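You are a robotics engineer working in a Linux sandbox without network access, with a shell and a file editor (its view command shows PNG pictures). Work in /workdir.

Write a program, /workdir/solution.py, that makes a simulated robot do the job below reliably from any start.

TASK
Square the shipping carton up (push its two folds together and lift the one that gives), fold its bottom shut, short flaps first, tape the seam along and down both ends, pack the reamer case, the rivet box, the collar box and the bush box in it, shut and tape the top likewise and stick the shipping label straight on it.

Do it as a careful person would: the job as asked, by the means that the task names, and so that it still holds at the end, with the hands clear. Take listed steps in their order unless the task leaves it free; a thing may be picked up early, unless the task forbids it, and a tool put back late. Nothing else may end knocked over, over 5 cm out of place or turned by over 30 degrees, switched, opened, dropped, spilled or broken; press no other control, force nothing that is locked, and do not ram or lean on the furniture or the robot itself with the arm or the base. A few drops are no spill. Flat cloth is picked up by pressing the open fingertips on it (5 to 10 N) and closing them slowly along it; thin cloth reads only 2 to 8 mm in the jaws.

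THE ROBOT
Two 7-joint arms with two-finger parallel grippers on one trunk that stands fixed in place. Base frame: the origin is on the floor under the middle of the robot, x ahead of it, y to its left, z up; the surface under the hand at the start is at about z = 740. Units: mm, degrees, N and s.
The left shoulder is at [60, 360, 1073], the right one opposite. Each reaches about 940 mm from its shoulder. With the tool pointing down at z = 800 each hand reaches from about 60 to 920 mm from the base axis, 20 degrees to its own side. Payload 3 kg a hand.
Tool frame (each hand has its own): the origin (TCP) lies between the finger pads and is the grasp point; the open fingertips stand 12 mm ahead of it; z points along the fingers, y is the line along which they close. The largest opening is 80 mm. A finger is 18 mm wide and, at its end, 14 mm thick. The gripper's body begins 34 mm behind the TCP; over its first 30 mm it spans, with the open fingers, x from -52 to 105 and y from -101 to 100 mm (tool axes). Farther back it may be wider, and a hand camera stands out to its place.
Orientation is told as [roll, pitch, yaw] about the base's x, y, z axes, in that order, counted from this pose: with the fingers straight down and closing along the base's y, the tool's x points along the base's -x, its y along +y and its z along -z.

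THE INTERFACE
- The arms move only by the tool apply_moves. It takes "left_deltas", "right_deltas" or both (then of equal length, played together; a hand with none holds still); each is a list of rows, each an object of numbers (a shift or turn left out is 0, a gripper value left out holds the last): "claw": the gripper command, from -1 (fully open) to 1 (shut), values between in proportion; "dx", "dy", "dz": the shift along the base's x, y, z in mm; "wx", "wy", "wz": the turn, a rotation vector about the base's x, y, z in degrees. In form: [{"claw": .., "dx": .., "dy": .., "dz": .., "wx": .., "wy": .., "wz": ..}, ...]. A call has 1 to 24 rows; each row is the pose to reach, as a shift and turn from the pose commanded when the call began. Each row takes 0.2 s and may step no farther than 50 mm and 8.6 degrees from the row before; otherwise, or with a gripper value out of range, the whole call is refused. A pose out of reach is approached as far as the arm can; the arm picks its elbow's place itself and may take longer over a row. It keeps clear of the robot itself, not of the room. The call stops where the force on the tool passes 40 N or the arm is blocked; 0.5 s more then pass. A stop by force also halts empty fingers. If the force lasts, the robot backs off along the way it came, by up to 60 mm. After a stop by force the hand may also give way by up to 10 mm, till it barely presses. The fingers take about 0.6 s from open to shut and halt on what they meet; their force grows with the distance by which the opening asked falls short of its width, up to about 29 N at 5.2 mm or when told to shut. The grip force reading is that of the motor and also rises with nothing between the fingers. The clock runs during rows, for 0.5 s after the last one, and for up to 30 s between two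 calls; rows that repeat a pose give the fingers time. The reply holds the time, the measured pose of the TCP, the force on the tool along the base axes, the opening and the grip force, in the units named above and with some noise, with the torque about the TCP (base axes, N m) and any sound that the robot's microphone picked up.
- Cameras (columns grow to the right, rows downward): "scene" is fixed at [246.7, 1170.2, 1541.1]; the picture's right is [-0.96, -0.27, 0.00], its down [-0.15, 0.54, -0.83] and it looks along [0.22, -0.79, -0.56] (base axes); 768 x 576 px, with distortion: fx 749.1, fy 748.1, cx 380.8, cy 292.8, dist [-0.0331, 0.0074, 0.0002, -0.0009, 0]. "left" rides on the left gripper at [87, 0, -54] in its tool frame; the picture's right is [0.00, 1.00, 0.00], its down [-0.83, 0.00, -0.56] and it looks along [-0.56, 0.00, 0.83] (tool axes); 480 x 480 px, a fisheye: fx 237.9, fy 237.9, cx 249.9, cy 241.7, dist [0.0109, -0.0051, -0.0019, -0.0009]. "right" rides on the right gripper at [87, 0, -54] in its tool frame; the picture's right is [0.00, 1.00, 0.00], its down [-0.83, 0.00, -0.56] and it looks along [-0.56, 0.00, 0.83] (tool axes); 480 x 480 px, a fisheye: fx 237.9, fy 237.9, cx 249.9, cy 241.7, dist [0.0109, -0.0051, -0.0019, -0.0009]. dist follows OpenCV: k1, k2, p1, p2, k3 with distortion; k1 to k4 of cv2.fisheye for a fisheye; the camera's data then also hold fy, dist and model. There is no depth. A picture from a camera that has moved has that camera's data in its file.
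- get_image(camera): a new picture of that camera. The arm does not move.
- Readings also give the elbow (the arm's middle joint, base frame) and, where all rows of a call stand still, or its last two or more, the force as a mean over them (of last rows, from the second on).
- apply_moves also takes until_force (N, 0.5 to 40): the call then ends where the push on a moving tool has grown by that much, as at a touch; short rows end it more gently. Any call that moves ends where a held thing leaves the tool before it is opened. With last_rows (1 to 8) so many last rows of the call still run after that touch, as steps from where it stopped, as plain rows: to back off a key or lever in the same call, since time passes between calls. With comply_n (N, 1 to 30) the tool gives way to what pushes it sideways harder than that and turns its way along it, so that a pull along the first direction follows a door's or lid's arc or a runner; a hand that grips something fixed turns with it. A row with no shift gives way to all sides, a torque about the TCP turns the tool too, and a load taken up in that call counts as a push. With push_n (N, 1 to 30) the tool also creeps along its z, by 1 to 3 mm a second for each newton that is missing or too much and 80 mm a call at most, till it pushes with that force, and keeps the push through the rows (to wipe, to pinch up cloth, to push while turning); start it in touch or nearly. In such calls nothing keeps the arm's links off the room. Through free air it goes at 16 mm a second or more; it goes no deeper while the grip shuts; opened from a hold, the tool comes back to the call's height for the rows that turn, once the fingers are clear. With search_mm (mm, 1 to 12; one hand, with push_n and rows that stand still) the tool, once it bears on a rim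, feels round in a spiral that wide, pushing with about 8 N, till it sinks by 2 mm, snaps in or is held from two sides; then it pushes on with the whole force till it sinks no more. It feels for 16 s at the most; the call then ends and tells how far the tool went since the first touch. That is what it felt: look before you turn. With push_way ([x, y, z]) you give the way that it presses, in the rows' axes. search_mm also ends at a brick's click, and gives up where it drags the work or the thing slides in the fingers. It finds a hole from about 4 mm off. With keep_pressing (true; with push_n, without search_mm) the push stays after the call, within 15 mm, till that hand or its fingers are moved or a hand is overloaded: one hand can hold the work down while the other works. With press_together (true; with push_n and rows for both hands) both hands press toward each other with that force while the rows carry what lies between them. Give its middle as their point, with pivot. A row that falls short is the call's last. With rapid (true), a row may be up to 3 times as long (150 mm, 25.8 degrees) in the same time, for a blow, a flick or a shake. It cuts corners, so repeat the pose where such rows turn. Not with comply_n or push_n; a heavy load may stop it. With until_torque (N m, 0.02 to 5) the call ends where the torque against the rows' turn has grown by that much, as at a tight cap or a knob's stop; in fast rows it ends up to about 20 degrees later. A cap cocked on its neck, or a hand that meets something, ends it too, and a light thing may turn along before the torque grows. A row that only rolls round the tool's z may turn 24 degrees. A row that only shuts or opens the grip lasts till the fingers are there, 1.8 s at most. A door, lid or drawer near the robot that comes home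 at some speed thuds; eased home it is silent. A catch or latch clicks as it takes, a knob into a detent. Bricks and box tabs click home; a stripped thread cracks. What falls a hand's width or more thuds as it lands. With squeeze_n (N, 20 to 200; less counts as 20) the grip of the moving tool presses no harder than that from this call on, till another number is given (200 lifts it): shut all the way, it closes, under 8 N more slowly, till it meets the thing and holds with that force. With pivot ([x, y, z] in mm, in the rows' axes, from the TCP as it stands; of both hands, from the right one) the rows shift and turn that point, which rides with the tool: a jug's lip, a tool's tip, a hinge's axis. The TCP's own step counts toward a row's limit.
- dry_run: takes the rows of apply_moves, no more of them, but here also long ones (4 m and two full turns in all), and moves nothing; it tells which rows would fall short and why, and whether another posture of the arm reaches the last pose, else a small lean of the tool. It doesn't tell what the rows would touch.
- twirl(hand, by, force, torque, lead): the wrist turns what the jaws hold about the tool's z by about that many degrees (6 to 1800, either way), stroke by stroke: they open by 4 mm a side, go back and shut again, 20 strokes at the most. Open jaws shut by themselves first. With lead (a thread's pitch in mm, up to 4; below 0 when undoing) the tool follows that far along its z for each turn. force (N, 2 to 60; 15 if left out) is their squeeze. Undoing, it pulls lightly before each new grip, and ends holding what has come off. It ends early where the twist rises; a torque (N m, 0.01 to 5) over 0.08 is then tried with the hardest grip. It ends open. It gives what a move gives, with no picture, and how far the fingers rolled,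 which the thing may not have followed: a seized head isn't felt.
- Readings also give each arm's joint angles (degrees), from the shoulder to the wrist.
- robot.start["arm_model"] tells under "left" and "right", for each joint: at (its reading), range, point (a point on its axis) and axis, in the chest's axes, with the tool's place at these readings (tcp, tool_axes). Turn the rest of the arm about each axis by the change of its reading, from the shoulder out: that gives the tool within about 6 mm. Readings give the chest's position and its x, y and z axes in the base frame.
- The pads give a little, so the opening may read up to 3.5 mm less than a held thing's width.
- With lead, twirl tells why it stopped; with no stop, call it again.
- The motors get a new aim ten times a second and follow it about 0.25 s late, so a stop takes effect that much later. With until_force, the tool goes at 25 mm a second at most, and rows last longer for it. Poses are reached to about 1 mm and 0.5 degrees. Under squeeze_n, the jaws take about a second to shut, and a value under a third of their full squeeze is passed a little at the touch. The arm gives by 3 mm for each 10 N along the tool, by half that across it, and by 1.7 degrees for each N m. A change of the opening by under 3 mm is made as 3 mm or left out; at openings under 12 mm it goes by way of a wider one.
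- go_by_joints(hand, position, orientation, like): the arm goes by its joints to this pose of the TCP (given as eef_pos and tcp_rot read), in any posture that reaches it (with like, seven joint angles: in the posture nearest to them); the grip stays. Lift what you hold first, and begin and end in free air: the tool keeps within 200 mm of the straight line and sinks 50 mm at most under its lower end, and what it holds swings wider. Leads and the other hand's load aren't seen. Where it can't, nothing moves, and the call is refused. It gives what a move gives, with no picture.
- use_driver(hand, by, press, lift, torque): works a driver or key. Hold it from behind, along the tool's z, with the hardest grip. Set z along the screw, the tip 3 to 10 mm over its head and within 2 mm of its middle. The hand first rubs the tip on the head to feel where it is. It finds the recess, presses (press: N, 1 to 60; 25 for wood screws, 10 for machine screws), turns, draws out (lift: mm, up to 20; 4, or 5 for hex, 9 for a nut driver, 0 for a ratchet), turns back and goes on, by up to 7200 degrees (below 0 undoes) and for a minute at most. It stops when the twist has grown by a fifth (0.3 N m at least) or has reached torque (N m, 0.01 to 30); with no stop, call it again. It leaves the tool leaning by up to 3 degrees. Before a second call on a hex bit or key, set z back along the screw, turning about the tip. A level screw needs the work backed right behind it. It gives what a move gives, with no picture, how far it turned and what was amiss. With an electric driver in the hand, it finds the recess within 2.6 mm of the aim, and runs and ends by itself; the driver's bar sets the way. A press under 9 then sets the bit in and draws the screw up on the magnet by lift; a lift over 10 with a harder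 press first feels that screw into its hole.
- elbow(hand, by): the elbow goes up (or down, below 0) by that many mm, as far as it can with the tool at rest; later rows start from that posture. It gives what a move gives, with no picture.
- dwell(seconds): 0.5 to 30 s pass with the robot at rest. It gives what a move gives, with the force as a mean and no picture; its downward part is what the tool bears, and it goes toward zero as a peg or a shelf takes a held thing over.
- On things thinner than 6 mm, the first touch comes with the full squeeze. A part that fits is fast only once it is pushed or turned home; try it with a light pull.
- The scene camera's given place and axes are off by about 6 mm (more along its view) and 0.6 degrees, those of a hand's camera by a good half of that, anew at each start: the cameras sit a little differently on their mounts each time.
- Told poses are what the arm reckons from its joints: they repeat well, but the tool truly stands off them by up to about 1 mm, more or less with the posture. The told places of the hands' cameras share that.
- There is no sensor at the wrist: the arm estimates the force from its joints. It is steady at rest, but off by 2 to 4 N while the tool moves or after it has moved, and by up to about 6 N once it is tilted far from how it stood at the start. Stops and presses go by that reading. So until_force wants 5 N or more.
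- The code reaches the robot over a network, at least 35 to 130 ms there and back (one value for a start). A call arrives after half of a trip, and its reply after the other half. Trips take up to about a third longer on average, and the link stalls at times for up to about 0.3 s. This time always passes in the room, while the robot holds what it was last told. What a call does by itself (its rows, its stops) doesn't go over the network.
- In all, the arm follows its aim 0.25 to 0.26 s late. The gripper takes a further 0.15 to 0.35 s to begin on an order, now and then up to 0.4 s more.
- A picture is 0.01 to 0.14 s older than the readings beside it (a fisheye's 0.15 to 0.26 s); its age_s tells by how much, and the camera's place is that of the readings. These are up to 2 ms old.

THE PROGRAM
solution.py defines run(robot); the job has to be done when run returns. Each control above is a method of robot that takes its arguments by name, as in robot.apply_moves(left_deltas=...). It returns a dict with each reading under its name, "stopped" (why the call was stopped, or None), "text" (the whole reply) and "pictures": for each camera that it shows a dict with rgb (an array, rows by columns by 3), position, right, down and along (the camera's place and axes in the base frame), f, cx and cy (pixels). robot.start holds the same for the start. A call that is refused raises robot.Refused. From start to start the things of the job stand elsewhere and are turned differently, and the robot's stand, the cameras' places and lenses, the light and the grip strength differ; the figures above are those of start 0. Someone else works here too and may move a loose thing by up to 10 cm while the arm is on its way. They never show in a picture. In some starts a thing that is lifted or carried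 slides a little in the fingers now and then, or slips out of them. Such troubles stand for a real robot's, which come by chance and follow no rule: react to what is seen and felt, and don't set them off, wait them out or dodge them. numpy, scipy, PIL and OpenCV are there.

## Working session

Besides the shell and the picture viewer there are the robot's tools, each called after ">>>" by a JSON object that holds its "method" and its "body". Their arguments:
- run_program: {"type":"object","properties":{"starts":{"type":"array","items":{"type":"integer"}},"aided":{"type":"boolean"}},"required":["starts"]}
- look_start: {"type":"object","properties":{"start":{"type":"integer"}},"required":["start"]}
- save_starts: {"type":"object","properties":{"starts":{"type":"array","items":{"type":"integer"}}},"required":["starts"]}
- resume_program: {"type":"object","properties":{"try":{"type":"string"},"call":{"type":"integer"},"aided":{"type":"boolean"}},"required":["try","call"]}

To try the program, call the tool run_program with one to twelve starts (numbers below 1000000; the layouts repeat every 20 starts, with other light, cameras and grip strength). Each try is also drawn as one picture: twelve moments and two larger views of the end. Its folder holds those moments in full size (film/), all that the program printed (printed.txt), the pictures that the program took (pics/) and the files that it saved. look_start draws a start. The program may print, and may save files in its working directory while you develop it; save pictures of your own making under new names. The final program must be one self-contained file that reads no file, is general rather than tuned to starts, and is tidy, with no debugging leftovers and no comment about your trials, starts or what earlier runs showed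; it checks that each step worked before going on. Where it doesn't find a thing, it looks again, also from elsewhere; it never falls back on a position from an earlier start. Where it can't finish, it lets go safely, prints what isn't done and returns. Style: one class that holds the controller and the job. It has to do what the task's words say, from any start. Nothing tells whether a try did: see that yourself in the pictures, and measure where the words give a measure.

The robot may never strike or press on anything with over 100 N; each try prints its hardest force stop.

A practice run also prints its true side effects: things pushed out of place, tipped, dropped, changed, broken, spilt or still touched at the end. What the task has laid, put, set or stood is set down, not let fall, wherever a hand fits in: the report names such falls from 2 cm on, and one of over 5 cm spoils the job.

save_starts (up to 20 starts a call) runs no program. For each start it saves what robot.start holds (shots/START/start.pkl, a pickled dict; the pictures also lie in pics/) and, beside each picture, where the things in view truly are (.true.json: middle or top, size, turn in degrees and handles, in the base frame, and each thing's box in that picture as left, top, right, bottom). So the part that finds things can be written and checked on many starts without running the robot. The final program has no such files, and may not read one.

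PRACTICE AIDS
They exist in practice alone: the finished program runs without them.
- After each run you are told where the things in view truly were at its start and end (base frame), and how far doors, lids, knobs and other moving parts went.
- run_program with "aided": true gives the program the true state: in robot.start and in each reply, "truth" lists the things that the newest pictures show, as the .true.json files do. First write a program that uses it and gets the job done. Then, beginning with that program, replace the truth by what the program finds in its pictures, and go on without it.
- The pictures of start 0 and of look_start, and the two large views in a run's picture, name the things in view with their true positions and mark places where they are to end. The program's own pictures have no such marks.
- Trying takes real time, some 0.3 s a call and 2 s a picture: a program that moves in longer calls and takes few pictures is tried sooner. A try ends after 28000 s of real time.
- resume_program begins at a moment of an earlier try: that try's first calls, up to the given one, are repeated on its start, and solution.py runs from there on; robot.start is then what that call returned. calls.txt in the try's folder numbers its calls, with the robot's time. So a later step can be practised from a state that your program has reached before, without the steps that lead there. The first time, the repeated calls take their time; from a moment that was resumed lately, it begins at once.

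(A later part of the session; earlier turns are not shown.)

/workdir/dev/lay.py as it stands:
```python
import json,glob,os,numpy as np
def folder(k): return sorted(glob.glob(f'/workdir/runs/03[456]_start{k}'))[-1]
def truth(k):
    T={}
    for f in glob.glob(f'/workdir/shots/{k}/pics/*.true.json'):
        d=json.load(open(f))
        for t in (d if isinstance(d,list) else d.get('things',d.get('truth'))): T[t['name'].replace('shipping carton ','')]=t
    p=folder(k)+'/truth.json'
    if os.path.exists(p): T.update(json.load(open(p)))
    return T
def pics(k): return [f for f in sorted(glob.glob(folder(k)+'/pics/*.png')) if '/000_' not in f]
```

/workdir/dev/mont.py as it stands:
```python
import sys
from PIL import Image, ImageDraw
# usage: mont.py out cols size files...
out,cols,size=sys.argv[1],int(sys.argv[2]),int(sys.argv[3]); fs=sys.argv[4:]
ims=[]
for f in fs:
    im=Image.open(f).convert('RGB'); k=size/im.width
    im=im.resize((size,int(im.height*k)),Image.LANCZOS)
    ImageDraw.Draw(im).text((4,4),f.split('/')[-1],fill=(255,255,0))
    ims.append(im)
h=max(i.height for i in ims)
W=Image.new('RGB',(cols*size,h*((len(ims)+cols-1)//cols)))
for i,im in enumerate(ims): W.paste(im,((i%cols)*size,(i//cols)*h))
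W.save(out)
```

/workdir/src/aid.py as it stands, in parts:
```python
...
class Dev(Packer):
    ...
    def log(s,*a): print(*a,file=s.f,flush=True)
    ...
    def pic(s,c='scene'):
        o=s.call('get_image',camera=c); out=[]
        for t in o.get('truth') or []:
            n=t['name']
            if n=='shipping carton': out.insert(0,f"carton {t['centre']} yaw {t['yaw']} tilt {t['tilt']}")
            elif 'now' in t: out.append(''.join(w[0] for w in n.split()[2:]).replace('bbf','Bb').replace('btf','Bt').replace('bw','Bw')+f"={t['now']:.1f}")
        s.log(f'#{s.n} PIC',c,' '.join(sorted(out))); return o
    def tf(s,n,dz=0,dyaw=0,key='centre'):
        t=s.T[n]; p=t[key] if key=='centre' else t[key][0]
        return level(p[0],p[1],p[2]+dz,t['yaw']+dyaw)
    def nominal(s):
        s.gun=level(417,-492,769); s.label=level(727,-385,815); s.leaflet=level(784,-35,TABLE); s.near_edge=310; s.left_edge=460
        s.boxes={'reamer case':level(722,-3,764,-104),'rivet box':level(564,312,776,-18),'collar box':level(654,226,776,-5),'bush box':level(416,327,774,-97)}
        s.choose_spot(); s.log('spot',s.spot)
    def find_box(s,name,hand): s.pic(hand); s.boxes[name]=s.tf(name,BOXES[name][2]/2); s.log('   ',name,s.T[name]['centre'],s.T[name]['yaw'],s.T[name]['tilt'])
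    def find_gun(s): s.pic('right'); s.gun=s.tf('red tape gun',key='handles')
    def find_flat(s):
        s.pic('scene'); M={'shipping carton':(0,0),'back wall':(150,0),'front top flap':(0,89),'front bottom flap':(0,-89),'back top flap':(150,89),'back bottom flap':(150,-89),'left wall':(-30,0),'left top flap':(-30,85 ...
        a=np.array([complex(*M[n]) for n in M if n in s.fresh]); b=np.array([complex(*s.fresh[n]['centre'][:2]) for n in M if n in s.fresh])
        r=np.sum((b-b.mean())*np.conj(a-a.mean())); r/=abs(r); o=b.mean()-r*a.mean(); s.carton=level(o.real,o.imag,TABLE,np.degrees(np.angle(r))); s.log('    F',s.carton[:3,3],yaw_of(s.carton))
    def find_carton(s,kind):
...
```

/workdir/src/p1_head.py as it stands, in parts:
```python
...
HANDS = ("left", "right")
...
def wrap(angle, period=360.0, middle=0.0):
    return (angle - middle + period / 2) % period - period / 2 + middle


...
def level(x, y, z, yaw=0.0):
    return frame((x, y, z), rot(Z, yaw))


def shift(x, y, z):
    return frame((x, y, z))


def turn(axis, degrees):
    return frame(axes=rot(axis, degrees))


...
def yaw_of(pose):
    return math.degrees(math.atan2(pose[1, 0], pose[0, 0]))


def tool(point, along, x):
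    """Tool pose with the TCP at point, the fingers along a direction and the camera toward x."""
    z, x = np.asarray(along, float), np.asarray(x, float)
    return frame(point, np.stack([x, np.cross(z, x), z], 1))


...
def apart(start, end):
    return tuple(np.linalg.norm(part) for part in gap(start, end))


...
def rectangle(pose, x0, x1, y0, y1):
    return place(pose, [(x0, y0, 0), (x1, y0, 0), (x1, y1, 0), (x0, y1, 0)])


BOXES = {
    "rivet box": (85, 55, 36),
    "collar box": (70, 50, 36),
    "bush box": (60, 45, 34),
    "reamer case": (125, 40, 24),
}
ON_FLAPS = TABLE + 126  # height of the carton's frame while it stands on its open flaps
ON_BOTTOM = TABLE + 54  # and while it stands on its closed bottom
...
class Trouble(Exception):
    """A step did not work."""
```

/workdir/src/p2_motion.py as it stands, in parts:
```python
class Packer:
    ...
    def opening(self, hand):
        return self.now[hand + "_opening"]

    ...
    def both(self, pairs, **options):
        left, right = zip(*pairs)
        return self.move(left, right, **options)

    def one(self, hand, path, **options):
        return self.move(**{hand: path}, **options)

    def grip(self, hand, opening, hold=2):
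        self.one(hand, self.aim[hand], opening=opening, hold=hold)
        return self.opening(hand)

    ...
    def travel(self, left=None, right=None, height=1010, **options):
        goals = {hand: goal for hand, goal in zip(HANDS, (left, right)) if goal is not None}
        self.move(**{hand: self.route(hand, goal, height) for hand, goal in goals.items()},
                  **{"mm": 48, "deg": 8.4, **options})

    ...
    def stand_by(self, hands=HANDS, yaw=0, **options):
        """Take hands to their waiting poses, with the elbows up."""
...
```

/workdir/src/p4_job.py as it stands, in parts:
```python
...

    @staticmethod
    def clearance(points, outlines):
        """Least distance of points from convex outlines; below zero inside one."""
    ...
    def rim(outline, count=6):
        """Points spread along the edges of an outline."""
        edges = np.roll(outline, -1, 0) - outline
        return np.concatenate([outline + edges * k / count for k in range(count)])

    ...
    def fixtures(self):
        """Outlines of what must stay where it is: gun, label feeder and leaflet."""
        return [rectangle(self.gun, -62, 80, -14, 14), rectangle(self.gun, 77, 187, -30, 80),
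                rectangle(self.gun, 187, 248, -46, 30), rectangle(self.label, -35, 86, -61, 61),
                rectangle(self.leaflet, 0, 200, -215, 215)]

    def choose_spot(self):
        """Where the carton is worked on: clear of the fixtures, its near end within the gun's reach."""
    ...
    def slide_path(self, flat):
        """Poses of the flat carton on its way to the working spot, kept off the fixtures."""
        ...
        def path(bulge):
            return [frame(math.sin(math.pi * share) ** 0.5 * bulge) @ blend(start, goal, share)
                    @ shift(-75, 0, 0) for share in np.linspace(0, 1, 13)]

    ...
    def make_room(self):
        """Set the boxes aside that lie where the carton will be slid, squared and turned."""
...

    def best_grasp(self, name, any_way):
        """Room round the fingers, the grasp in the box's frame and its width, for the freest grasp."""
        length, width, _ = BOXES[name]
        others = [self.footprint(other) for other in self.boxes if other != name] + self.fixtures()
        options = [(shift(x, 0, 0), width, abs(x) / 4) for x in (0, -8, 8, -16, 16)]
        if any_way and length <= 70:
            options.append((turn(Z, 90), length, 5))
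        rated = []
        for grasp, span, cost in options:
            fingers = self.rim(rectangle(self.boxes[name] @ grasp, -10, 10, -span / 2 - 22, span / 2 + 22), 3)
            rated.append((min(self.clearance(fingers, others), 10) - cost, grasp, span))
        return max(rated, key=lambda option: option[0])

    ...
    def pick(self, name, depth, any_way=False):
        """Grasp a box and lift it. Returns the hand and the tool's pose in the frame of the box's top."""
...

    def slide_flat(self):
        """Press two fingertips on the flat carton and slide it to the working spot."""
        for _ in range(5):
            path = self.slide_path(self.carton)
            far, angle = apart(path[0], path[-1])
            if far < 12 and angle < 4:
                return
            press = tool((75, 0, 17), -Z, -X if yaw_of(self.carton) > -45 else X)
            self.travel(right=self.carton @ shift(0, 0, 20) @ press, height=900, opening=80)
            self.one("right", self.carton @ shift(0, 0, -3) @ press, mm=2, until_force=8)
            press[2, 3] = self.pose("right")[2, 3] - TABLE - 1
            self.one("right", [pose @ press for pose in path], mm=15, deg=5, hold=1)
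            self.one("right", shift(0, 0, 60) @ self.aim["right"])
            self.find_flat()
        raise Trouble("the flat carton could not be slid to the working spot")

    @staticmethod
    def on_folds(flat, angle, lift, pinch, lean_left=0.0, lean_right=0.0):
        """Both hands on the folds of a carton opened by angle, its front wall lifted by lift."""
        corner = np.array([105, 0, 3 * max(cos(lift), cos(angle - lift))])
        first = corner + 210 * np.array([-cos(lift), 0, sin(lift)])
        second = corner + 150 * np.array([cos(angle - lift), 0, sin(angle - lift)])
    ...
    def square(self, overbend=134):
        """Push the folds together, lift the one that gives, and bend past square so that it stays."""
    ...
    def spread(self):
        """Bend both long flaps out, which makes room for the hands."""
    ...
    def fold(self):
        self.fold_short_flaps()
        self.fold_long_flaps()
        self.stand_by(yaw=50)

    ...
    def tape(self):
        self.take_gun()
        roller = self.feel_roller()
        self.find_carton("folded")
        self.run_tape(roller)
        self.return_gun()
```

View /workdir/runs/039_start16/film.png

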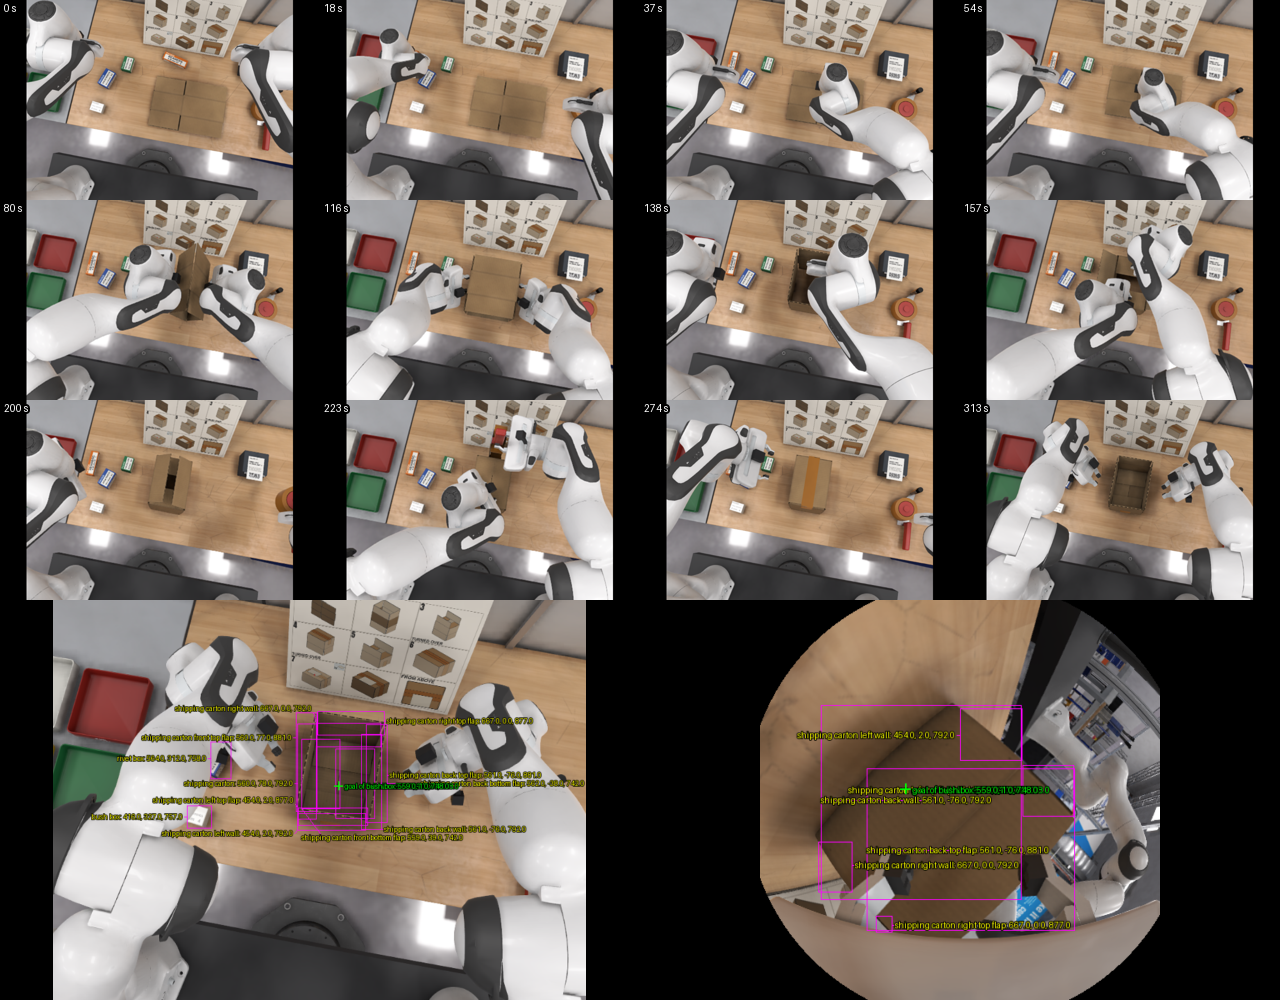

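```bash
cd /workdir; ls runs/039_start16/pics/*.png | tail -8; grep -n "get_image" runs/039_start16/calls.txt | tail -5; tail -3 runs/039_start16/calls.txt; ./lg 039 190 | sed -n 14,44p | cut -c1-170
```

```text
runs/039_start16/pics/080_scene.png
runs/039_start16/pics/098_scene.png
runs/039_start16/pics/100_right.png
runs/039_start16/pics/111_scene.png
runs/039_start16/pics/141_scene.png
runs/039_start16/pics/143_left.png
runs/039_start16/pics/146_scene.png
runs/039_start16/pics/162_scene.png
89:89 211.4 s get_image
115:115 273.9 s get_image
117:117 277.4 s get_image
120:120 282.9 s get_image
135:135 312.7 s get_image
133 310.9 s apply_moves
134 312.6 s apply_moves
135 312.7 s get_image
#11 t=21.9 set_down L [631 401 764] [0 0 0] F[0 0 0] o56 
#12 t=23.3 set_down L [630 400 851] [0 0 0] F[1 0 0] o56 
#13 PIC left Bb=0.0 Bt=0.0 Bw=178.0 ltf=0.0 lw=2.0
 reamer case [630.0, 403.0, 752.0] 0.0 0
#14 t=25.9 stand_by L [480 340 1060] [0 0 0] F[0 0 0] o56 R [480 -340 1060] [0 0 0] F[0 0 0] o80 
#15 t=29.7 slide_flat R [502 -105 777] [0 0 90] F[-1 0 0] o80 
#16 t=32.2 slide_flat R [502 -106 765] [0 0 90] F[0 0 0] o80 stopped in row 9 (right hand): the force on the tool changed by as much as was asked; the commanded pose now 
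#17 t=35.6 slide_flat R [560 -74 765] [0 0 90] F[-1 -1 4] o80 
#18 t=36.6 slide_flat R [560 -74 823] [0 0 90] F[0 0 -1] o80 
#19 PIC scene Bb=0.0 Bt=0.5 Bw=178.0 fbf=0.0 ftf=0.1 lbf=0.0 ltf=0.0 lw=2.0
 F [530.2 -13.6 740. ] -89.12740338923342
#20 t=38.7 slide_flat R [531 -88 777] [0 0 91] F[0 0 0] o80 
#21 t=41.0 slide_flat R [531 -88 765] [0 0 91] F[0 1 0] o80 stopped in row 8 (right hand): the force on the tool changed by as much as was asked; the commanded pose now l
#22 t=44.4 slide_flat R [560 -75 765] [0 0 90] F[-2 -1 4] o80 
#23 t=45.4 slide_flat R [560 -75 824] [0 0 90] F[-1 1 -2] o80 
#24 PIC scene Bb=0.0 Bt=0.4 Bw=178.0 fbf=0.0 ftf=0.1 lbf=0.0 ltf=0.0 lw=2.0
 F [545.5 -6. 740. ] -88.7609131694214
#25 t=47.7 slide_flat R [546 -81 777] [0 0 91] F[0 0 -1] o80 
#26 t=50.1 slide_flat R [547 -81 765] [0 0 91] F[-1 1 0] o80 stopped in row 9 (right hand): the force on the tool changed by as much as was asked; the commanded pose now 
#27 t=53.5 slide_flat R [560 -75 765] [0 0 90] F[-2 0 3] o80 
#28 t=54.5 slide_flat R [559 -75 824] [0 0 90] F[0 0 -1] o80 
#29 PIC scene Bb=0.0 Bt=0.4 Bw=178.0 fbf=0.0 ftf=0.1 lbf=0.0 ltf=0.0 lw=2.0
 F [553.2 -2. 740. ] -89.33857651862117
#30 t=58.7 stand_by L [480 340 1059] [0 0 -90] F[1 0 0] o60 R [480 -340 1060] [0 0 90] F[0 1 0] o60 
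#31 t=61.6 square L [552 125 769] [0 0 -90] F[0 0 0] o60 R [557 -279 770] [0 0 91] F[-1 0 -2] o60 
#32 t=62.6 square L [551 125 754] [0 0 -90] F[1 0 0] o60 R [557 -279 754] [0 0 91] F[1 0 0] o60 
#33 t=64.0 square L [552 112 754] [0 0 -90] F[1 -1 1] o60 R [556 -266 754] [0 0 91] F[1 -1 0] o60 
#34 t=66.2 square L [553 112 754] [0 1 -89] F[0 21 4] o60 R [556 -265 754] [0 0 91] F[0 -24 1] o60 
#35 t=71.6 square L [552 102 820] [0 0 -89] F[0 9 2] o60 R [556 -266 754] [0 0 91] F[-1 -9 -2] o60 
#36 t=73.0 square L [553 98 832] [0 0 -89] F[1 7 1] o60 R [556 -267 754] [0 0 91] F[-1 -6 -2] o60 
#37 t=75.2 square L [553 87 855] [0 0 -89] F[1 7 1] o60 R [556 -257 803] [0 0 91] F[0 -5 -2] o60 
```

```bash
cd /workdir; python3 dev/mont.py /tmp/m.png 2 600 runs/039_start16/pics/143_left.png runs/039_start16/pics/146_scene.png
```

```text
(no output)
```

View /tmp/m.png

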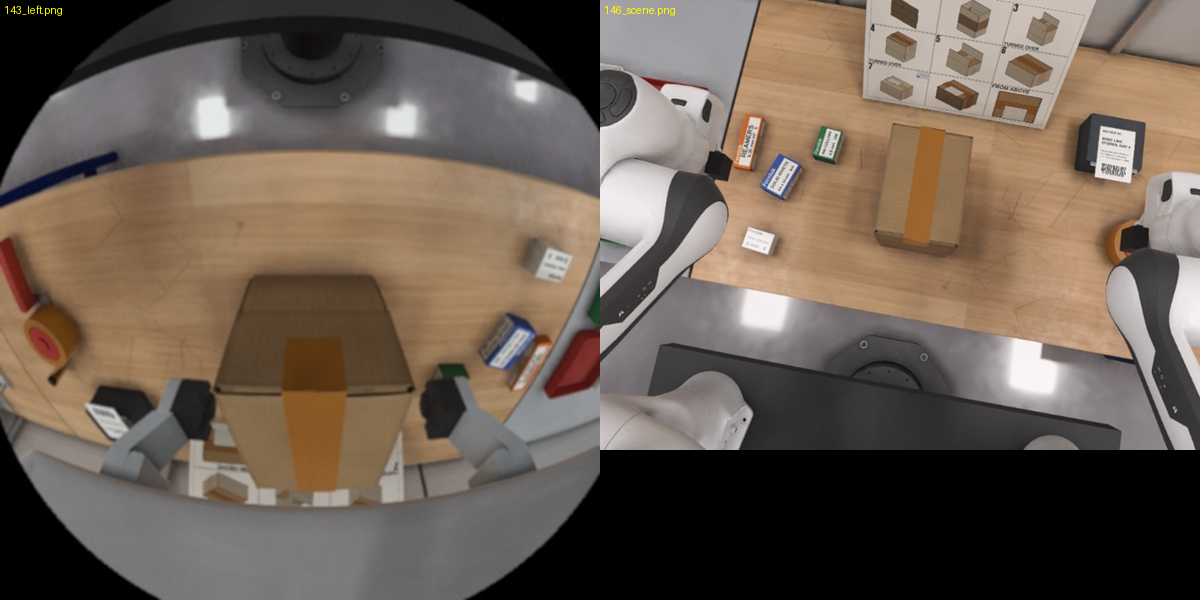

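```bash
cd /workdir; cat > dev/chk2.py <<'EOF'
import sys; sys.path.insert(0,'/workdir/dev')
from lay import *
exec(''.join(open(f'/workdir/src/{f}').read() for f in('p1_head.py','p2_motion.py','p4_job.py')))
for k in range(20):
    T=truth(k); L=T.get('leaflet')
    c=T.get('shipping carton'); g=T.get('red tape gun'); lb=T.get('shipping label')
    if not (L and c and g and lb): print(k,'missing',[n for n in('leaflet','shipping carton','red tape gun','shipping label') if n not in T], c and (c['centre'],c['yaw'])); continue
    s=Packer.__new__(Packer)
    s.leaflet=level(*L['centre'][:2],740,L['yaw']+90)@shift(-L['size'][1]/2,0,0)
    s.gun=level(*g['handles'][0],g['yaw']); s.label=level(*lb['centre'],lb['yaw']+90); s.near_edge=s.leaflet[0,3]-450
    s.choose_spot(); F=level(*c['centre'][:2],740,c['yaw']); P=s.slide_path(F)
    cl=[s.clearance(s.rim(rectangle(p,-105,255,-126,126),10),s.fixtures()) for p in P]
    print(k,'flat',c['centre'][:2],c['yaw'],'spot',s.spot.round(),'gun',g['handles'][0][:2],g['yaw'],'label',lb['centre'][:2],lb['yaw'],'clear %.0f %.0f'%(cl[0],min(cl[1:])))
EOF
python3 dev/chk2.py
```

```text
0 flat [502.0, 198.0] -80.0 spot [560. 145.] gun [470.0, -306.0] 18.0 label [786.0, -208.0] -75.0 clear 131 64
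1 flat [405.0, 57.0] -107.0 spot [485. 159.] gun [425.0, -262.0] 7.0 label [756.0, -206.0] -83.0 clear 21 23
2 flat [438.0, -53.0] -66.0 spot [560.  10.] gun [425.0, -487.0] 14.0 label [730.0, -368.0] -97.0 clear 71 46
3 flat [402.0, 20.0] -90.0 spot [520.  46.] gun [317.0, -442.0] 0.0 label [627.0, -335.0] -90.0 clear 75 38
4 missing ['leaflet', 'red tape gun'] ([429.0, -42.0, 742.0], -76.0)
5 flat [549.0, -183.0] -81.0 spot [560.   0.] gun [481.0, -492.0] -15.0 label [818.0, -415.0] -89.0 clear 3 30
6 flat [427.0, -86.0] -88.0 spot [560.   0.] gun [367.0, -492.0] 0.0 label [677.0, -385.0] -90.0 clear 72 34
7 missing ['leaflet', 'red tape gun'] ([502.0, -80.0, 742.0], -90.0)
8 flat [409.0, -21.0] -1.0 spot [515. 109.] gun [351.0, -423.0] 12.0 label [677.0, -275.0] -101.0 clear 16 27
9 flat [475.0, -37.0] -83.0 spot [560.   0.] gun [408.0, -440.0] -20.0 label [795.0, -364.0] -70.0 clear 101 84
10 flat [547.0, -24.0] -138.0 spot [555.  41.] gun [412.0, -409.0] 1.0 label [730.0, -305.0] -105.0 clear 51 27
11 flat [616.0, -34.0] -63.0 spot [560.   0.] gun [459.0, -504.0] -13.0 label [801.0, -379.0] -80.0 clear -1 26
12 missing ['leaflet', 'red tape gun'] ([587.0, -151.0, 742.0], -110.0)
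13 flat [522.0, 33.0] -101.0 spot [505.  52.] gun [321.0, -387.0] 7.0 label [685.0, -335.0] -115.0 clear 22 25
14 flat [377.0, -59.0] -89.0 spot [470.  72.] gun [325.0, -469.0] 13.0 label [651.0, -352.0] -121.0 clear 37 38
15 flat [402.0, 20.0] -90.0 spot [520.  46.] gun [317.0, -442.0] 0.0 label [627.0, -335.0] -90.0 clear 75 38
16 flat [502.0, -30.0] -90.0 spot [560.   0.] gun [417.0, -492.0] 0.0 label [727.0, -385.0] -90.0 clear 75 64
17 flat [488.0, -132.0] -110.0 spot [475.  69.] gun [302.0, -529.0] 7.0 label [672.0, -452.0] -80.0 clear -1 33
18 flat [414.0, -50.0] -104.0 spot [530.  32.] gun [296.0, -466.0] -4.0 label [646.0, -398.0] -59.0 clear 70 35
19 flat [424.0, 18.0] -74.0 spot [515.  44.] gun [347.0, -408.0] -5.0 label [698.0, -368.0] -98.0 clear 62 34
```

```bash
cd /workdir/src; python3 - <<'EOF'
s=open('p4_job.py').read()
old=s[s.index('    def slide_flat('):s.index('    @staticmethod\n    def on_folds')]
new='''    def slide_flat(self):
        """Press the fingertips of both hands on the flat carton and slide it to the working spot."""
        for _ in range(5):
            path = self.slide_path(self.carton)
            far, angle = apart(path[0], path[-1])
            if far < 10 and angle < 3:
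                return
            between = shift(75, 0, 0) @ turn(Z, wrap(-90 - yaw_of(self.carton)) / -2)

            def hands(pose, height):
                return [pose @ between @ tool(125 * outward + height * Z, -Z, outward) for outward in (-X, X)]

            self.travel(*hands(self.carton, 45), height=900, opening=60)
            self.both([hands(self.carton, 24)], mm=5)
            self.both([hands(self.carton, 24)], hold=5, push_n=9)
            self.both([hands(pose, 24) for pose in path], mm=15, deg=5, hold=1, push_n=9)
            self.both([hands(path[-1], 80)])
            self.find_flat()
        raise Trouble("the flat carton could not be slid to the working spot")

'''
s=s.replace(old,new)
open('p4_job.py','w').write(s)
s=open('aid.py').read()
s=s.replace('''    def find_box(s''','''    def known(s,k):
        import json
        T=json.loads(LAY)[str(k)]; s.T.update({n:t for n,t in T.items() if n not in s.T}); L=T['leaflet']
        s.leaflet=level(*L['centre'][:2],740,L['yaw']+90)@shift(-L['size'][1]/2,0,0); s.gun=s.tf('red tape gun',key='handles'); s.label=s.tf('shipping label',0,90)
        s.near_edge=s.leaflet[0,3]-430; s.left_edge=min(T[n]['centre'][1] for n in T if 'tray' in n)-130; s.boxes={n:s.tf(n,BOXES[n][2]/2) for n in BOXES}; s.choose_spot(); s.log('spot',s.spot)
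    def which(s):
        import json
        D=json.loads(LAY); return min(D,key=lambda k:sum(np.abs(np.subtract(D[k][n]['centre'],s.T[n]['centre'])).sum() for n in s.T if n in D[k]))
    def find_box(s''')
open('aid.py','w').write(s)
import sys,json; sys.path.insert(0,'/workdir/dev')
from lay import *
D={}
for k in range(20):
    T=truth(k)
    if 'leaflet' in T: D[k]={n:{a:t[a] for a in('centre','yaw','size','handles') if a in t} for n,t in T.items() if 'flap' not in n and 'wall' not in n and n!='inside'}
    print(k,{t['foot_top_z'][0] for t in T.values() if 'foot_top_z' in t},end=' ')
open('lay.py','w').write('LAY=%r\n'%json.dumps(D))
EOF
sed -i 's/aid.py/lay.py aid.py/' mk
cat > t.py <<'EOF'
@dev
def run(s):
    s.known(s.which()); s.find_flat(); s.stand_by(); s.make_room(); s.stand_by(yaw=90); s.slide_flat(); s.square(); s.pic()
EOF
./mk
```

```text
0 {740.0, 814.0} 1 {740.0, 814.0} 2 {740.0, 814.0} 3 {740.0, 814.0} 4 {740.0, 814.0} 5 {740.0, 814.0} 6 {740.0, 814.0} 7 {740.0, 814.0} 8 {740.0, 814.0} 9 {740.0, 814.0} 10 {740.0, 814.0} 11 {740.0, 814.0} 12 {740.0, 814.0} 13 {740.0, 814.0} 14 {740.0, 814.0} 15 {740.0, 814.0} 16 {740.0, 814.0} 17 {740.0, 814.0} 18 {740.0, 814.0} 19 {740.0, 814.0} 
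```

>>> {"method": "run_program", "body": {"starts": [8,10], "aided": true}}

```text
start 8: the program ran to its end; ended at 56 s after 34 calls; force stops 0; side effects: none; picture: runs/040_start8/film.png
truly, at the start (base frame, mm): shipping carton middle [409.0, -21.0, 742.0], turned -1.0 degrees; reamer case middle [549.0, 213.0, 752.0], turned 46.0 degrees; shipping carton inside top [408.0, -66.0, 818.0], turned -1.0 degrees; rivet box middle [367.0, 171.0, 758.0], turned 75.0 degrees; collar box middle [485.0, 438.0, 758.0], turned -164.0 degrees; bush box middle [439.0, 277.0, 757.0], turned -52.0 degrees; shipping label middle [677.0, -275.0, 815.0], turned -101.0 degrees; shipping carton back bottom flap middle [556.0, -113.0, 751.0], turned to 0.0 degrees (shut 90.0, open 0.0); shipping carton right bottom flap middle [587.0, -110.0, 744.0], turned to -0.0 degrees (shut 90.0, open 0.0); shipping carton back wall middle [558.0, -25.0, 751.0], turned to 178.0 degrees (shut 90.0, open 0.0); shipping carton back top flap middle [561.0, 64.0, 751.0], turned to 0.0 degrees (shut 90.0, open 0.0); shipping carton front bottom flap middle [407.0, -110.0, 742.0], turned to 0.0 degrees (shut 90.0, open 0.0); leaflet middle [780.0, 52.0, 873.0], turned -88.0 degrees; shipping carton left bottom flap middle [377.0, -105.0, 748.0], turned to 0.0 degrees (shut 90.0, open 0.0); label feeder middle [702.0, -280.0, 777.0], turned -101.0 degrees; shipping carton left wall middle [379.0, -20.0, 748.0], turned to 2.0 degrees (shut 90.0, open 0.0)
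truly, at the end (base frame, mm): shipping carton middle [409.0, -21.0, 742.0], turned -1.0 degrees; reamer case middle [709.0, 510.0, 752.0], turned 0.0 degrees; shipping carton inside top [408.0, -66.0, 818.0], turned -1.0 degrees; rivet box middle [366.0, 250.0, 758.0], turned 100.0 degrees; collar box middle [485.0, 438.0, 758.0], turned -164.0 degrees; bush box middle [574.0, 510.0, 757.0], turned -90.0 degrees; shipping label middle [677.0, -275.0, 815.0], turned -101.0 degrees; shipping carton left top flap middle [380.0, 64.0, 748.0], turned to 0.0 degrees (shut 90.0, open 0.0); shipping carton front top flap middle [411.0, 68.0, 742.0], turned to 0.0 degrees (shut 90.0, open 0.0); shipping carton back top flap middle [561.0, 64.0, 751.0], turned to 0.0 degrees (shut 90.0, open 0.0); shipping carton left wall middle [379.0, -20.0, 748.0], turned to 2.0 degrees (shut 90.0, open 0.0); red tape gun middle [439.0, -386.0, 769.0], turned 12.0 degrees; shipping carton right top flap middle [591.0, 60.0, 744.0], turned to -0.0 degrees (shut 90.0, open 0.0); shipping carton back bottom flap middle [556.0, -113.0, 751.0], turned to 0.0 degrees (shut 90.0, open 0.0); shipping carton front bottom flap middle [407.0, -110.0, 742.0], turned to 0.0 degrees (shut 90.0, open 0.0); shipping carton left bottom flap middle [377.0, -105.0, 748.0], turned to 0.0 degrees (shut 90.0, open 0.0)
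truly, parts that move: shipping carton back bottom flap turns from 90 (shut) to 0 (open) degrees: 0 at the start, 0 to 0 on the way, 0 at the end; shipping carton right bottom flap turns from 90 (shut) to 0 (open) degrees: -0 at the start, -0 to -0 on the way, -0 at the end; shipping carton back wall turns from 90 (shut) to 0 (open) degrees: 178 at the start, 178 to 178 on the way, 178 at the end; shipping carton back top flap turns from 90 (shut) to 0 (open) degrees: 0 at the start, 0 to 0 on the way, 0 at the end; shipping carton front bottom flap turns from 90 (shut) to 0 (open) degrees: 0 at the start, 0 to 0 on the way, 0 at the end; shipping carton left bottom flap turns from 90 (shut) to 0 (open) degrees: 0 at the start, 0 to 0 on the way, 0 at the end; shipping carton left wall turns from 90 (shut) to 0 (open) degrees: 2 at the start, 2 to 2 on the way, 2 at the end; shipping carton front top flap turns from 90 (shut) to 0 (open) degrees: 0 at the start, 0 to 0 on the way, 0 at the end

start 10: the program ran to its end; ended at 47 s after 27 calls; force stops 1, the hardest at 40 N; side effects: none; picture: runs/040_start10/film.png
truly, at the start (base frame, mm): reamer case middle [553.0, 458.0, 752.0], turned -26.0 degrees; shipping carton inside top [517.0, 10.0, 818.0], turned -138.0 degrees; rivet box middle [421.0, 272.0, 758.0], turned 112.0 degrees; collar box middle [565.0, 241.0, 758.0], turned 65.0 degrees; bush box middle [425.0, 373.0, 757.0], turned 178.0 degrees; shipping label middle [730.0, -305.0, 815.0], turned -105.0 degrees; shipping carton back top flap middle [496.0, -190.0, 751.0], turned to 0.0 degrees (shut 90.0, open 0.0); shipping carton back wall middle [436.0, -124.0, 751.0], turned to 178.0 degrees (shut 90.0, open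 0.0); shipping carton front top flap middle [607.0, -90.0, 742.0], turned to 0.0 degrees (shut 90.0, open 0.0); shipping carton left top flap middle [627.0, -66.0, 748.0], turned to 0.0 degrees (shut 90.0, open 0.0); shipping carton left wall middle [570.0, -3.0, 748.0], turned to 2.0 degrees (shut 90.0, open 0.0); shipping carton right top flap middle [471.0, -207.0, 744.0], turned to -0.0 degrees (shut 90.0, open 0.0); shipping carton right wall middle [413.0, -144.0, 744.0], turned to 2.0 degrees (shut 90.0, open 0.0); shipping carton back bottom flap middle [376.0, -58.0, 751.0], turned to 0.0 degrees (shut 90.0, open 0.0); shipping carton front bottom flap middle [488.0, 42.0, 742.0], turned to 0.0 degrees (shut 90.0, open 0.0); shipping carton left bottom flap middle [513.0, 60.0, 748.0], turned to 0.0 degrees (shut 90.0, open 0.0)
truly, at the end (base frame, mm): shipping carton middle [555.0, 40.0, 742.0], turned -91.0 degrees; rivet box middle [421.0, 272.0, 758.0], turned 112.0 degrees; collar box middle [655.0, 516.0, 758.0], turned -180.0 degrees; shipping label middle [730.0, -305.0, 815.0], turned -105.0 degrees; shipping carton right wall middle [553.0, -140.0, 744.0], turned to 2.0 degrees (shut 90.0, open 0.0); shipping carton left wall middle [555.0, 70.0, 748.0], turned to 2.0 degrees (shut 90.0, open 0.0); shipping carton back wall middle [553.0, -110.0, 751.0], turned to 178.0 degrees (shut 90.0, open 0.0); shipping carton right bottom flap middle [468.0, -139.0, 744.0], turned to -0.1 degrees (shut 90.0, open 0.0); shipping carton right top flap middle [638.0, -141.0, 744.0], turned to -0.0 degrees (shut 90.0, open 0.0); shipping carton left top flap middle [640.0, 69.0, 748.0], turned to 0.4 degrees (shut 90.0, open 0.0); shipping carton left bottom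 flap middle [470.0, 71.0, 748.0], turned to 0.0 degrees (shut 90.0, open 0.0); shipping carton back bottom flap middle [464.0, -109.0, 751.0], turned to 0.5 degrees (shut 90.0, open 0.0); shipping carton back top flap middle [642.0, -111.0, 751.0], turned to 0.0 degrees (shut 90.0, open 0.0); shipping carton front top flap middle [644.0, 39.0, 742.0], turned to -0.0 degrees (shut 90.0, open 0.0); shipping carton front bottom flap middle [466.0, 41.0, 742.0], turned to 0.1 degrees (shut 90.0, open 0.0); red tape gun middle [505.0, -390.0, 769.0], turned 1.0 degrees
truly, parts that move: shipping carton back top flap turns from 90 (shut) to 0 (open) degrees: 0 at the start, 0 to 0 on the way, 0 at the end; shipping carton back wall turns from 90 (shut) to 0 (open) degrees: 178 at the start, 178 to 178 on the way, 178 at the end; shipping carton front top flap turns from 90 (shut) to 0 (open) degrees: 0 at the start, 0 to 0 on the way, -0 at the end; shipping carton left top flap turns from 90 (shut) to 0 (open) degrees: 0 at the start, 0 to 0.4 on the way, 0.4 at the end; shipping carton left wall turns from 90 (shut) to 0 (open) degrees: 2 at the start, 2 to 2 on the way, 2 at the end; shipping carton right top flap turns from 90 (shut) to 0 (open) degrees: -0 at the start, -0 to -0 on the way, -0 at the end; shipping carton right wall turns from 90 (shut) to 0 (open) degrees: 2 at the start, 2 to 2 on the way, 2 at the end; shipping carton back bottom flap turns from 90 (shut) to 0 (open) degrees: 0 at the start, 0 to 0.5 on the way, 0.5 at the end
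```

```bash
cd /workdir; ./lg 040_start8 170 | tail -14; ./lg 040_start10 250 | tail -18
```

```text
#24 PIC left Bb=0.0 Bw=178.0 carton [409.0, -21.0, 742.0] yaw -1.0 tilt 0 fbf=0.0 lbf=0.0 lw=2.0 rbf=-0.0
 reamer case [709.0, 510.0, 752.0] 0.0 0
#25 t=45.5 pick L [367 171 860] [0 0 -105] F[0 1 -1] o71 
#26 PIC left Bt=0.0 Bw=178.0 carton [409.0, -21.0, 742.0] yaw -1.0 tilt 0 fbf=0.0 ftf=0.0 lbf=0.0 ltf=0.0 lw=2.0 rtf=-0.0
 rivet box [367.0, 171.0, 758.0] 75.0 0
#27 t=46.8 pick L [367 171 796] [0 0 -105] F[1 1 -1] o71 
#28 t=48.8 pick L [367 171 770] [0 0 -105] F[2 0 0] o71 
#29 t=50.5 pick L [367 171 770] [0 0 -105] F[2 1 -1] o55 
#30 t=52.9 pick L [367 171 815] [0 0 -105] F[1 2 -3] o55 
#31 t=55.5 set_down L [366 294 830] [0 0 -67] F[0 1 0] o0 stopped in row 7 (left hand): the held thing left the tool; the commanded pose is now the measured one
TROUBLE stopped in row 7 (left hand): the held thing left the tool; the commanded pose is now the measured one 
#32 PIC scene Bb=0.0 Bt=0.0 carton [409.0, -21.0, 742.0] yaw -1.0 tilt 0 fbf=0.0 ftf=0.0 lbf=0.0 ltf=0.0 lw=2.0 rtf=-0.0
#33 PIC left Bb=0.0 Bt=0.0 carton [409.0, -21.0, 742.0] yaw -1.0 tilt 0 fbf=0.0 ftf=0.0 lbf=0.0 ltf=0.0 lw=2.0 rtf=-0.0
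#34 PIC right Bb=0.0 Bt=0.0 carton [409.0, -21.0, 742.0] yaw -1.0 tilt 0 fbf=0.0 ftf=0.0 lbf=0.0 ltf=0.0 lw=2.0 rtf=-0.0
#13 PIC left Bt=0.0 Bw=178.0 ftf=0.0 rbf=-0.0 rtf=-0.0 rw=2.0
 collar box [655.0, 516.0, 758.0] -180.0 0
#14 t=27.1 stand_by L [480 382 1060] [0 0 -90] F[0 -2 -1] o64 R [480 -298 1060] [0 0 90] F[0 0 1] o80 
#15 t=31.0 slide_flat L [610 -35 785] [0 0 -162] F[1 -1 -1] o60 R [372 -112 786] [0 0 18] F[0 -1 0] o60 
#16 t=32.6 slide_flat L [611 -35 765] [0 0 -162] F[0 -1 0] o60 R [374 -112 764] [0 0 18] F[0 -1 0] o60 
#17 t=34.3 slide_flat L [611 -35 761] [0 0 -162] F[-1 0 10] o60 R [374 -112 765] [0 0 18] F[-2 0 10] o60 
#18 t=37.7 slide_flat L [607 80 761] [0 0 -114] F[1 -2 9] o60 R [504 -147 765] [0 0 66] F[-4 -2 8] o60 
#19 t=38.6 slide_flat L [606 81 812] [0 0 -114] F[1 0 -2] o60 R [504 -148 817] [0 0 66] F[0 0 0] o60 
#20 PIC scene Bb=0.5 Bt=0.0 Bw=178.0 ftf=-0.0 lbf=0.0 ltf=0.4 lw=2.0 rbf=-0.1 rtf=-0.0 rw=2.0
 F [554.7 40. 740. ] -90.65539241725837
#21 t=41.9 stand_by L [480 382 1052] [0 0 -90] F[-1 -1 0] o60 R [479 -298 1058] [0 0 90] F[0 0 1] o60 
#22 t=44.6 square L [556 167 762] [0 0 -90] F[0 -2 1] o60 R [552 -236 768] [0 0 89] F[-1 -2 1] o60 
#23 t=45.6 square L [557 167 752] [0 0 -90] F[-2 0 14] o60 R [551 -237 752] [0 0 89] F[-1 0 2] o60 
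#24 t=47.0 square L [559 163 752] [0 0 -91] F[0 -1 1] o60 R [551 -228 752] [0 0 89] F[1 0 0] o60 stopped in row 4 (left hand): the force on the tool passed its limit at 40 N (the readings are from after the stop); the commanded pose is now the measur
TROUBLE stopped in row 4 (left hand): the force on the tool passed its limit at 40 N (the readings are from after the stop); the commanded pose is now the measured one 
#25 PIC scene Bb=0.5 Bt=0.0 Bw=178.0 fbf=0.1 ftf=-0.0 lbf=0.0 ltf=0.4 lw=2.0 rbf=-0.1
#26 PIC left Bb=0.5 Bt=0.0 Bw=178.0 carton [555.0, 40.0, 742.0] yaw -91.0 tilt 0 fbf=0.1 ftf=-0.0 lbf=0.0 ltf=0.4 lw=2.0 rbf=-0.1
#27 PIC right Bb=0.5 Bt=0.0 Bw=178.0 carton [555.0, 40.0, 742.0] yaw -91.0 tilt 0 fbf=0.1 ftf=-0.0 lbf=0.0 ltf=0.4 lw=2.0 rbf=-0.1 rtf=-0.0 rw=2.0
```

```bash
cd /workdir/src; python3 - <<'EOF'
s=open('p4_job.py').read()
s=s.replace('''            self.both([hands(path[-1], 80)])
''','''            self.both([hands(path[-1], 80)], hold=1)
            self.aim = {hand: self.pose(hand) for hand in HANDS}
''')
s=s.replace('''    def best_grasp(self, name, any_way):''','''    def best_grasp(self, name, any_way=False):''')
s+='''
    # ---------------------------------------------------------------- packing

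    def pack(self, name):
        """Lower a box between the short flaps, as far as the hand goes in, and let go."""
        x, top = PACKED[name]
        hand, held = self.pick(name, 10)
        box = self.carton @ shift(x, 0, top)
        pose = min((box @ turn(Z, half) @ held for half in (0, 180)),
                   key=lambda pose: x * pose[:3, 0] @ self.carton[:3, 0])
        pose[2, 3] = max(pose[2, 3], ON_BOTTOM + 20)
        over = shift(0, 0, ON_BOTTOM + 160 - pose[2, 3]) @ pose
        width = self.opening(hand)
        self.travel(**{hand: over}, height=over[2, 3])
        self.one(hand, shift(0, 0, 40) @ pose, mm=20)
        self.one(hand, pose, mm=5, hold=1, until_force=30)
        self.grip(hand, width + 8)
        self.one(hand, over, mm=20)
        del self.boxes[name]
'''
open('p4_job.py','w').write(s)
s=open('p1_head.py').read()
s=s.replace('''ON_FLAPS =''','''PACKED = {  # middle along the seam and height of the top, in the carton's frame
    "rivet box": (-46, -12),
    "collar box": (42, -12),
    "reamer case": (-36, 12),
    "bush box": (58, 22),
}
ON_FLAPS =''')
open('p1_head.py','w').write(s)
EOF
cat > t.py <<'EOF'
@dev
def run(s):
    s.nominal(); s.boxes['reamer case']=level(630,403,764); s.carton=level(560,0,ON_BOTTOM)
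    s.stand_by(yaw=90); s.find_carton('open'); s.spread(); s.stand_by(yaw=50)
    for n in PACKED:
        s.find_carton('spread'); s.pack(n); s.pic('left'); s.log(s.T[n])
    s.stand_by(yaw=90); s.find_carton('spread'); s.fold(); s.pic(); s.tape(); s.pic()
EOF
./mk
```

```text
(no output)
```

>>> {"method": "resume_program", "body": {"try": "039_start16", "call": 135, "aided": true}}

```text
start 16: the program ran to its end; ended at 554 s after 115 calls; force stops 0; side effects: rivet box was let fall 3 cm into its place; picture: runs/041_start16/film.png
truly, at the start (base frame, mm): shipping carton middle [502.0, -30.0, 742.0], turned -90.0 degrees; reamer case middle [722.0, -3.0, 752.0], turned -104.0 degrees; shipping carton inside top [457.0, -30.0, 818.0], turned -90.0 degrees; rivet box middle [564.0, 312.0, 758.0], turned -18.0 degrees; collar box middle [654.0, 226.0, 758.0], turned -5.0 degrees; bush box middle [416.0, 327.0, 757.0], turned -97.0 degrees; shipping label middle [727.0, -385.0, 815.0], turned -90.0 degrees; shipping carton back top flap middle [591.0, -180.0, 751.0], turned to 0.0 degrees (shut 90.0, open 0.0); label feeder middle [753.0, -385.0, 777.0], turned -90.0 degrees; shipping carton back wall middle [502.0, -180.0, 751.0], turned to 178.0 degrees (shut 90.0, open 0.0); red tray middle [647.0, 600.0, 757.0], turned -90.0 degrees; red tape gun middle [511.0, -475.0, 769.0], turned 0.0 degrees; green tray middle [442.0, 603.0, 757.0], turned -90.0 degrees; shipping carton back bottom flap middle [413.0, -180.0, 751.0], turned to 0.0 degrees (shut 90.0, open 0.0); shipping carton front top flap middle [591.0, -30.0, 742.0], turned to 0.0 degrees (shut 90.0, open 0.0); leaflet middle [881.0, -35.0, 873.0], turned -90.0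 degrees
truly, at the end (base frame, mm): shipping carton middle [568.0, 71.0, 792.0], turned -12.0 degrees; shipping label middle [727.0, -385.0, 815.0], turned -90.0 degrees; shipping carton front top flap middle [560.0, 34.0, 843.0], turned to 90.3 degrees (shut 90.0, open 0.0); shipping carton left top flap middle [486.0, 11.0, 839.0], turned to 90.0 degrees (shut 90.0, open 0.0); shipping carton right top flap middle [620.0, -20.0, 839.0], turned to 90.0 degrees (shut 90.0, open 0.0); shipping carton back top flap middle [547.0, -42.0, 843.0], turned to 90.1 degrees (shut 90.0, open 0.0); shipping carton left wall middle [449.0, 18.0, 792.0], turned to 88.7 degrees (shut 90.0, open 0.0); shipping carton front bottom flap middle [560.0, 34.0, 742.0], turned to 90.0 degrees (shut 90.0, open 0.0); shipping carton right wall middle [658.0, -27.0, 792.0], turned to 88.7 degrees (shut 90.0, open 0.0); shipping carton back wall middle [539.0, -80.0, 792.0], turned to 91.3 degrees (shut 90.0, open 0.0); red tape gun middle [681.0, -268.0, 769.0], turned 156.0 degrees; leaflet middle [881.0, -35.0, 873.0], turned -90.0 degrees; label feeder middle [753.0, -385.0, 777.0], turned -90.0 degrees
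truly, parts that move: shipping carton back top flap turns from 90 (shut) to 0 (open) degrees: 0 at the start, -87.7 to 90.3 on the way, 90.1 at the end; shipping carton back wall turns from 90 (shut) to 0 (open) degrees: 178 at the start, 45.2 to 178 on the way, 91.3 at the end; shipping carton back bottom flap turns from 90 (shut) to 0 (open) degrees: 0 at the start, -89.7 to 90.3 on the way, 90 at the end; shipping carton front top flap turns from 90 (shut) to 0 (open) degrees: 0 at the start, -109.4 to 90.3 on the way, 90.3 at the end; shipping carton front bottom flap turns from 90 (shut) to 0 (open) degrees: 0 at the start, -91.2 to 90.3 on the way, 90 at the end; shipping carton left top flap turns from 90 (shut) to 0 (open) degrees: 0 at the start, 0 to 100.2 on the way, 90 at the end; shipping carton left wall turns from 90 (shut) to 0 (open) degrees: 2 at the start, 2 to 134.8 on the way, 88.7 at the end; shipping carton left bottom flap turns from 90 (shut) to 0 (open) degrees: 0 at the start, 0 to 102.6 on the way, 89.7 at the end
```

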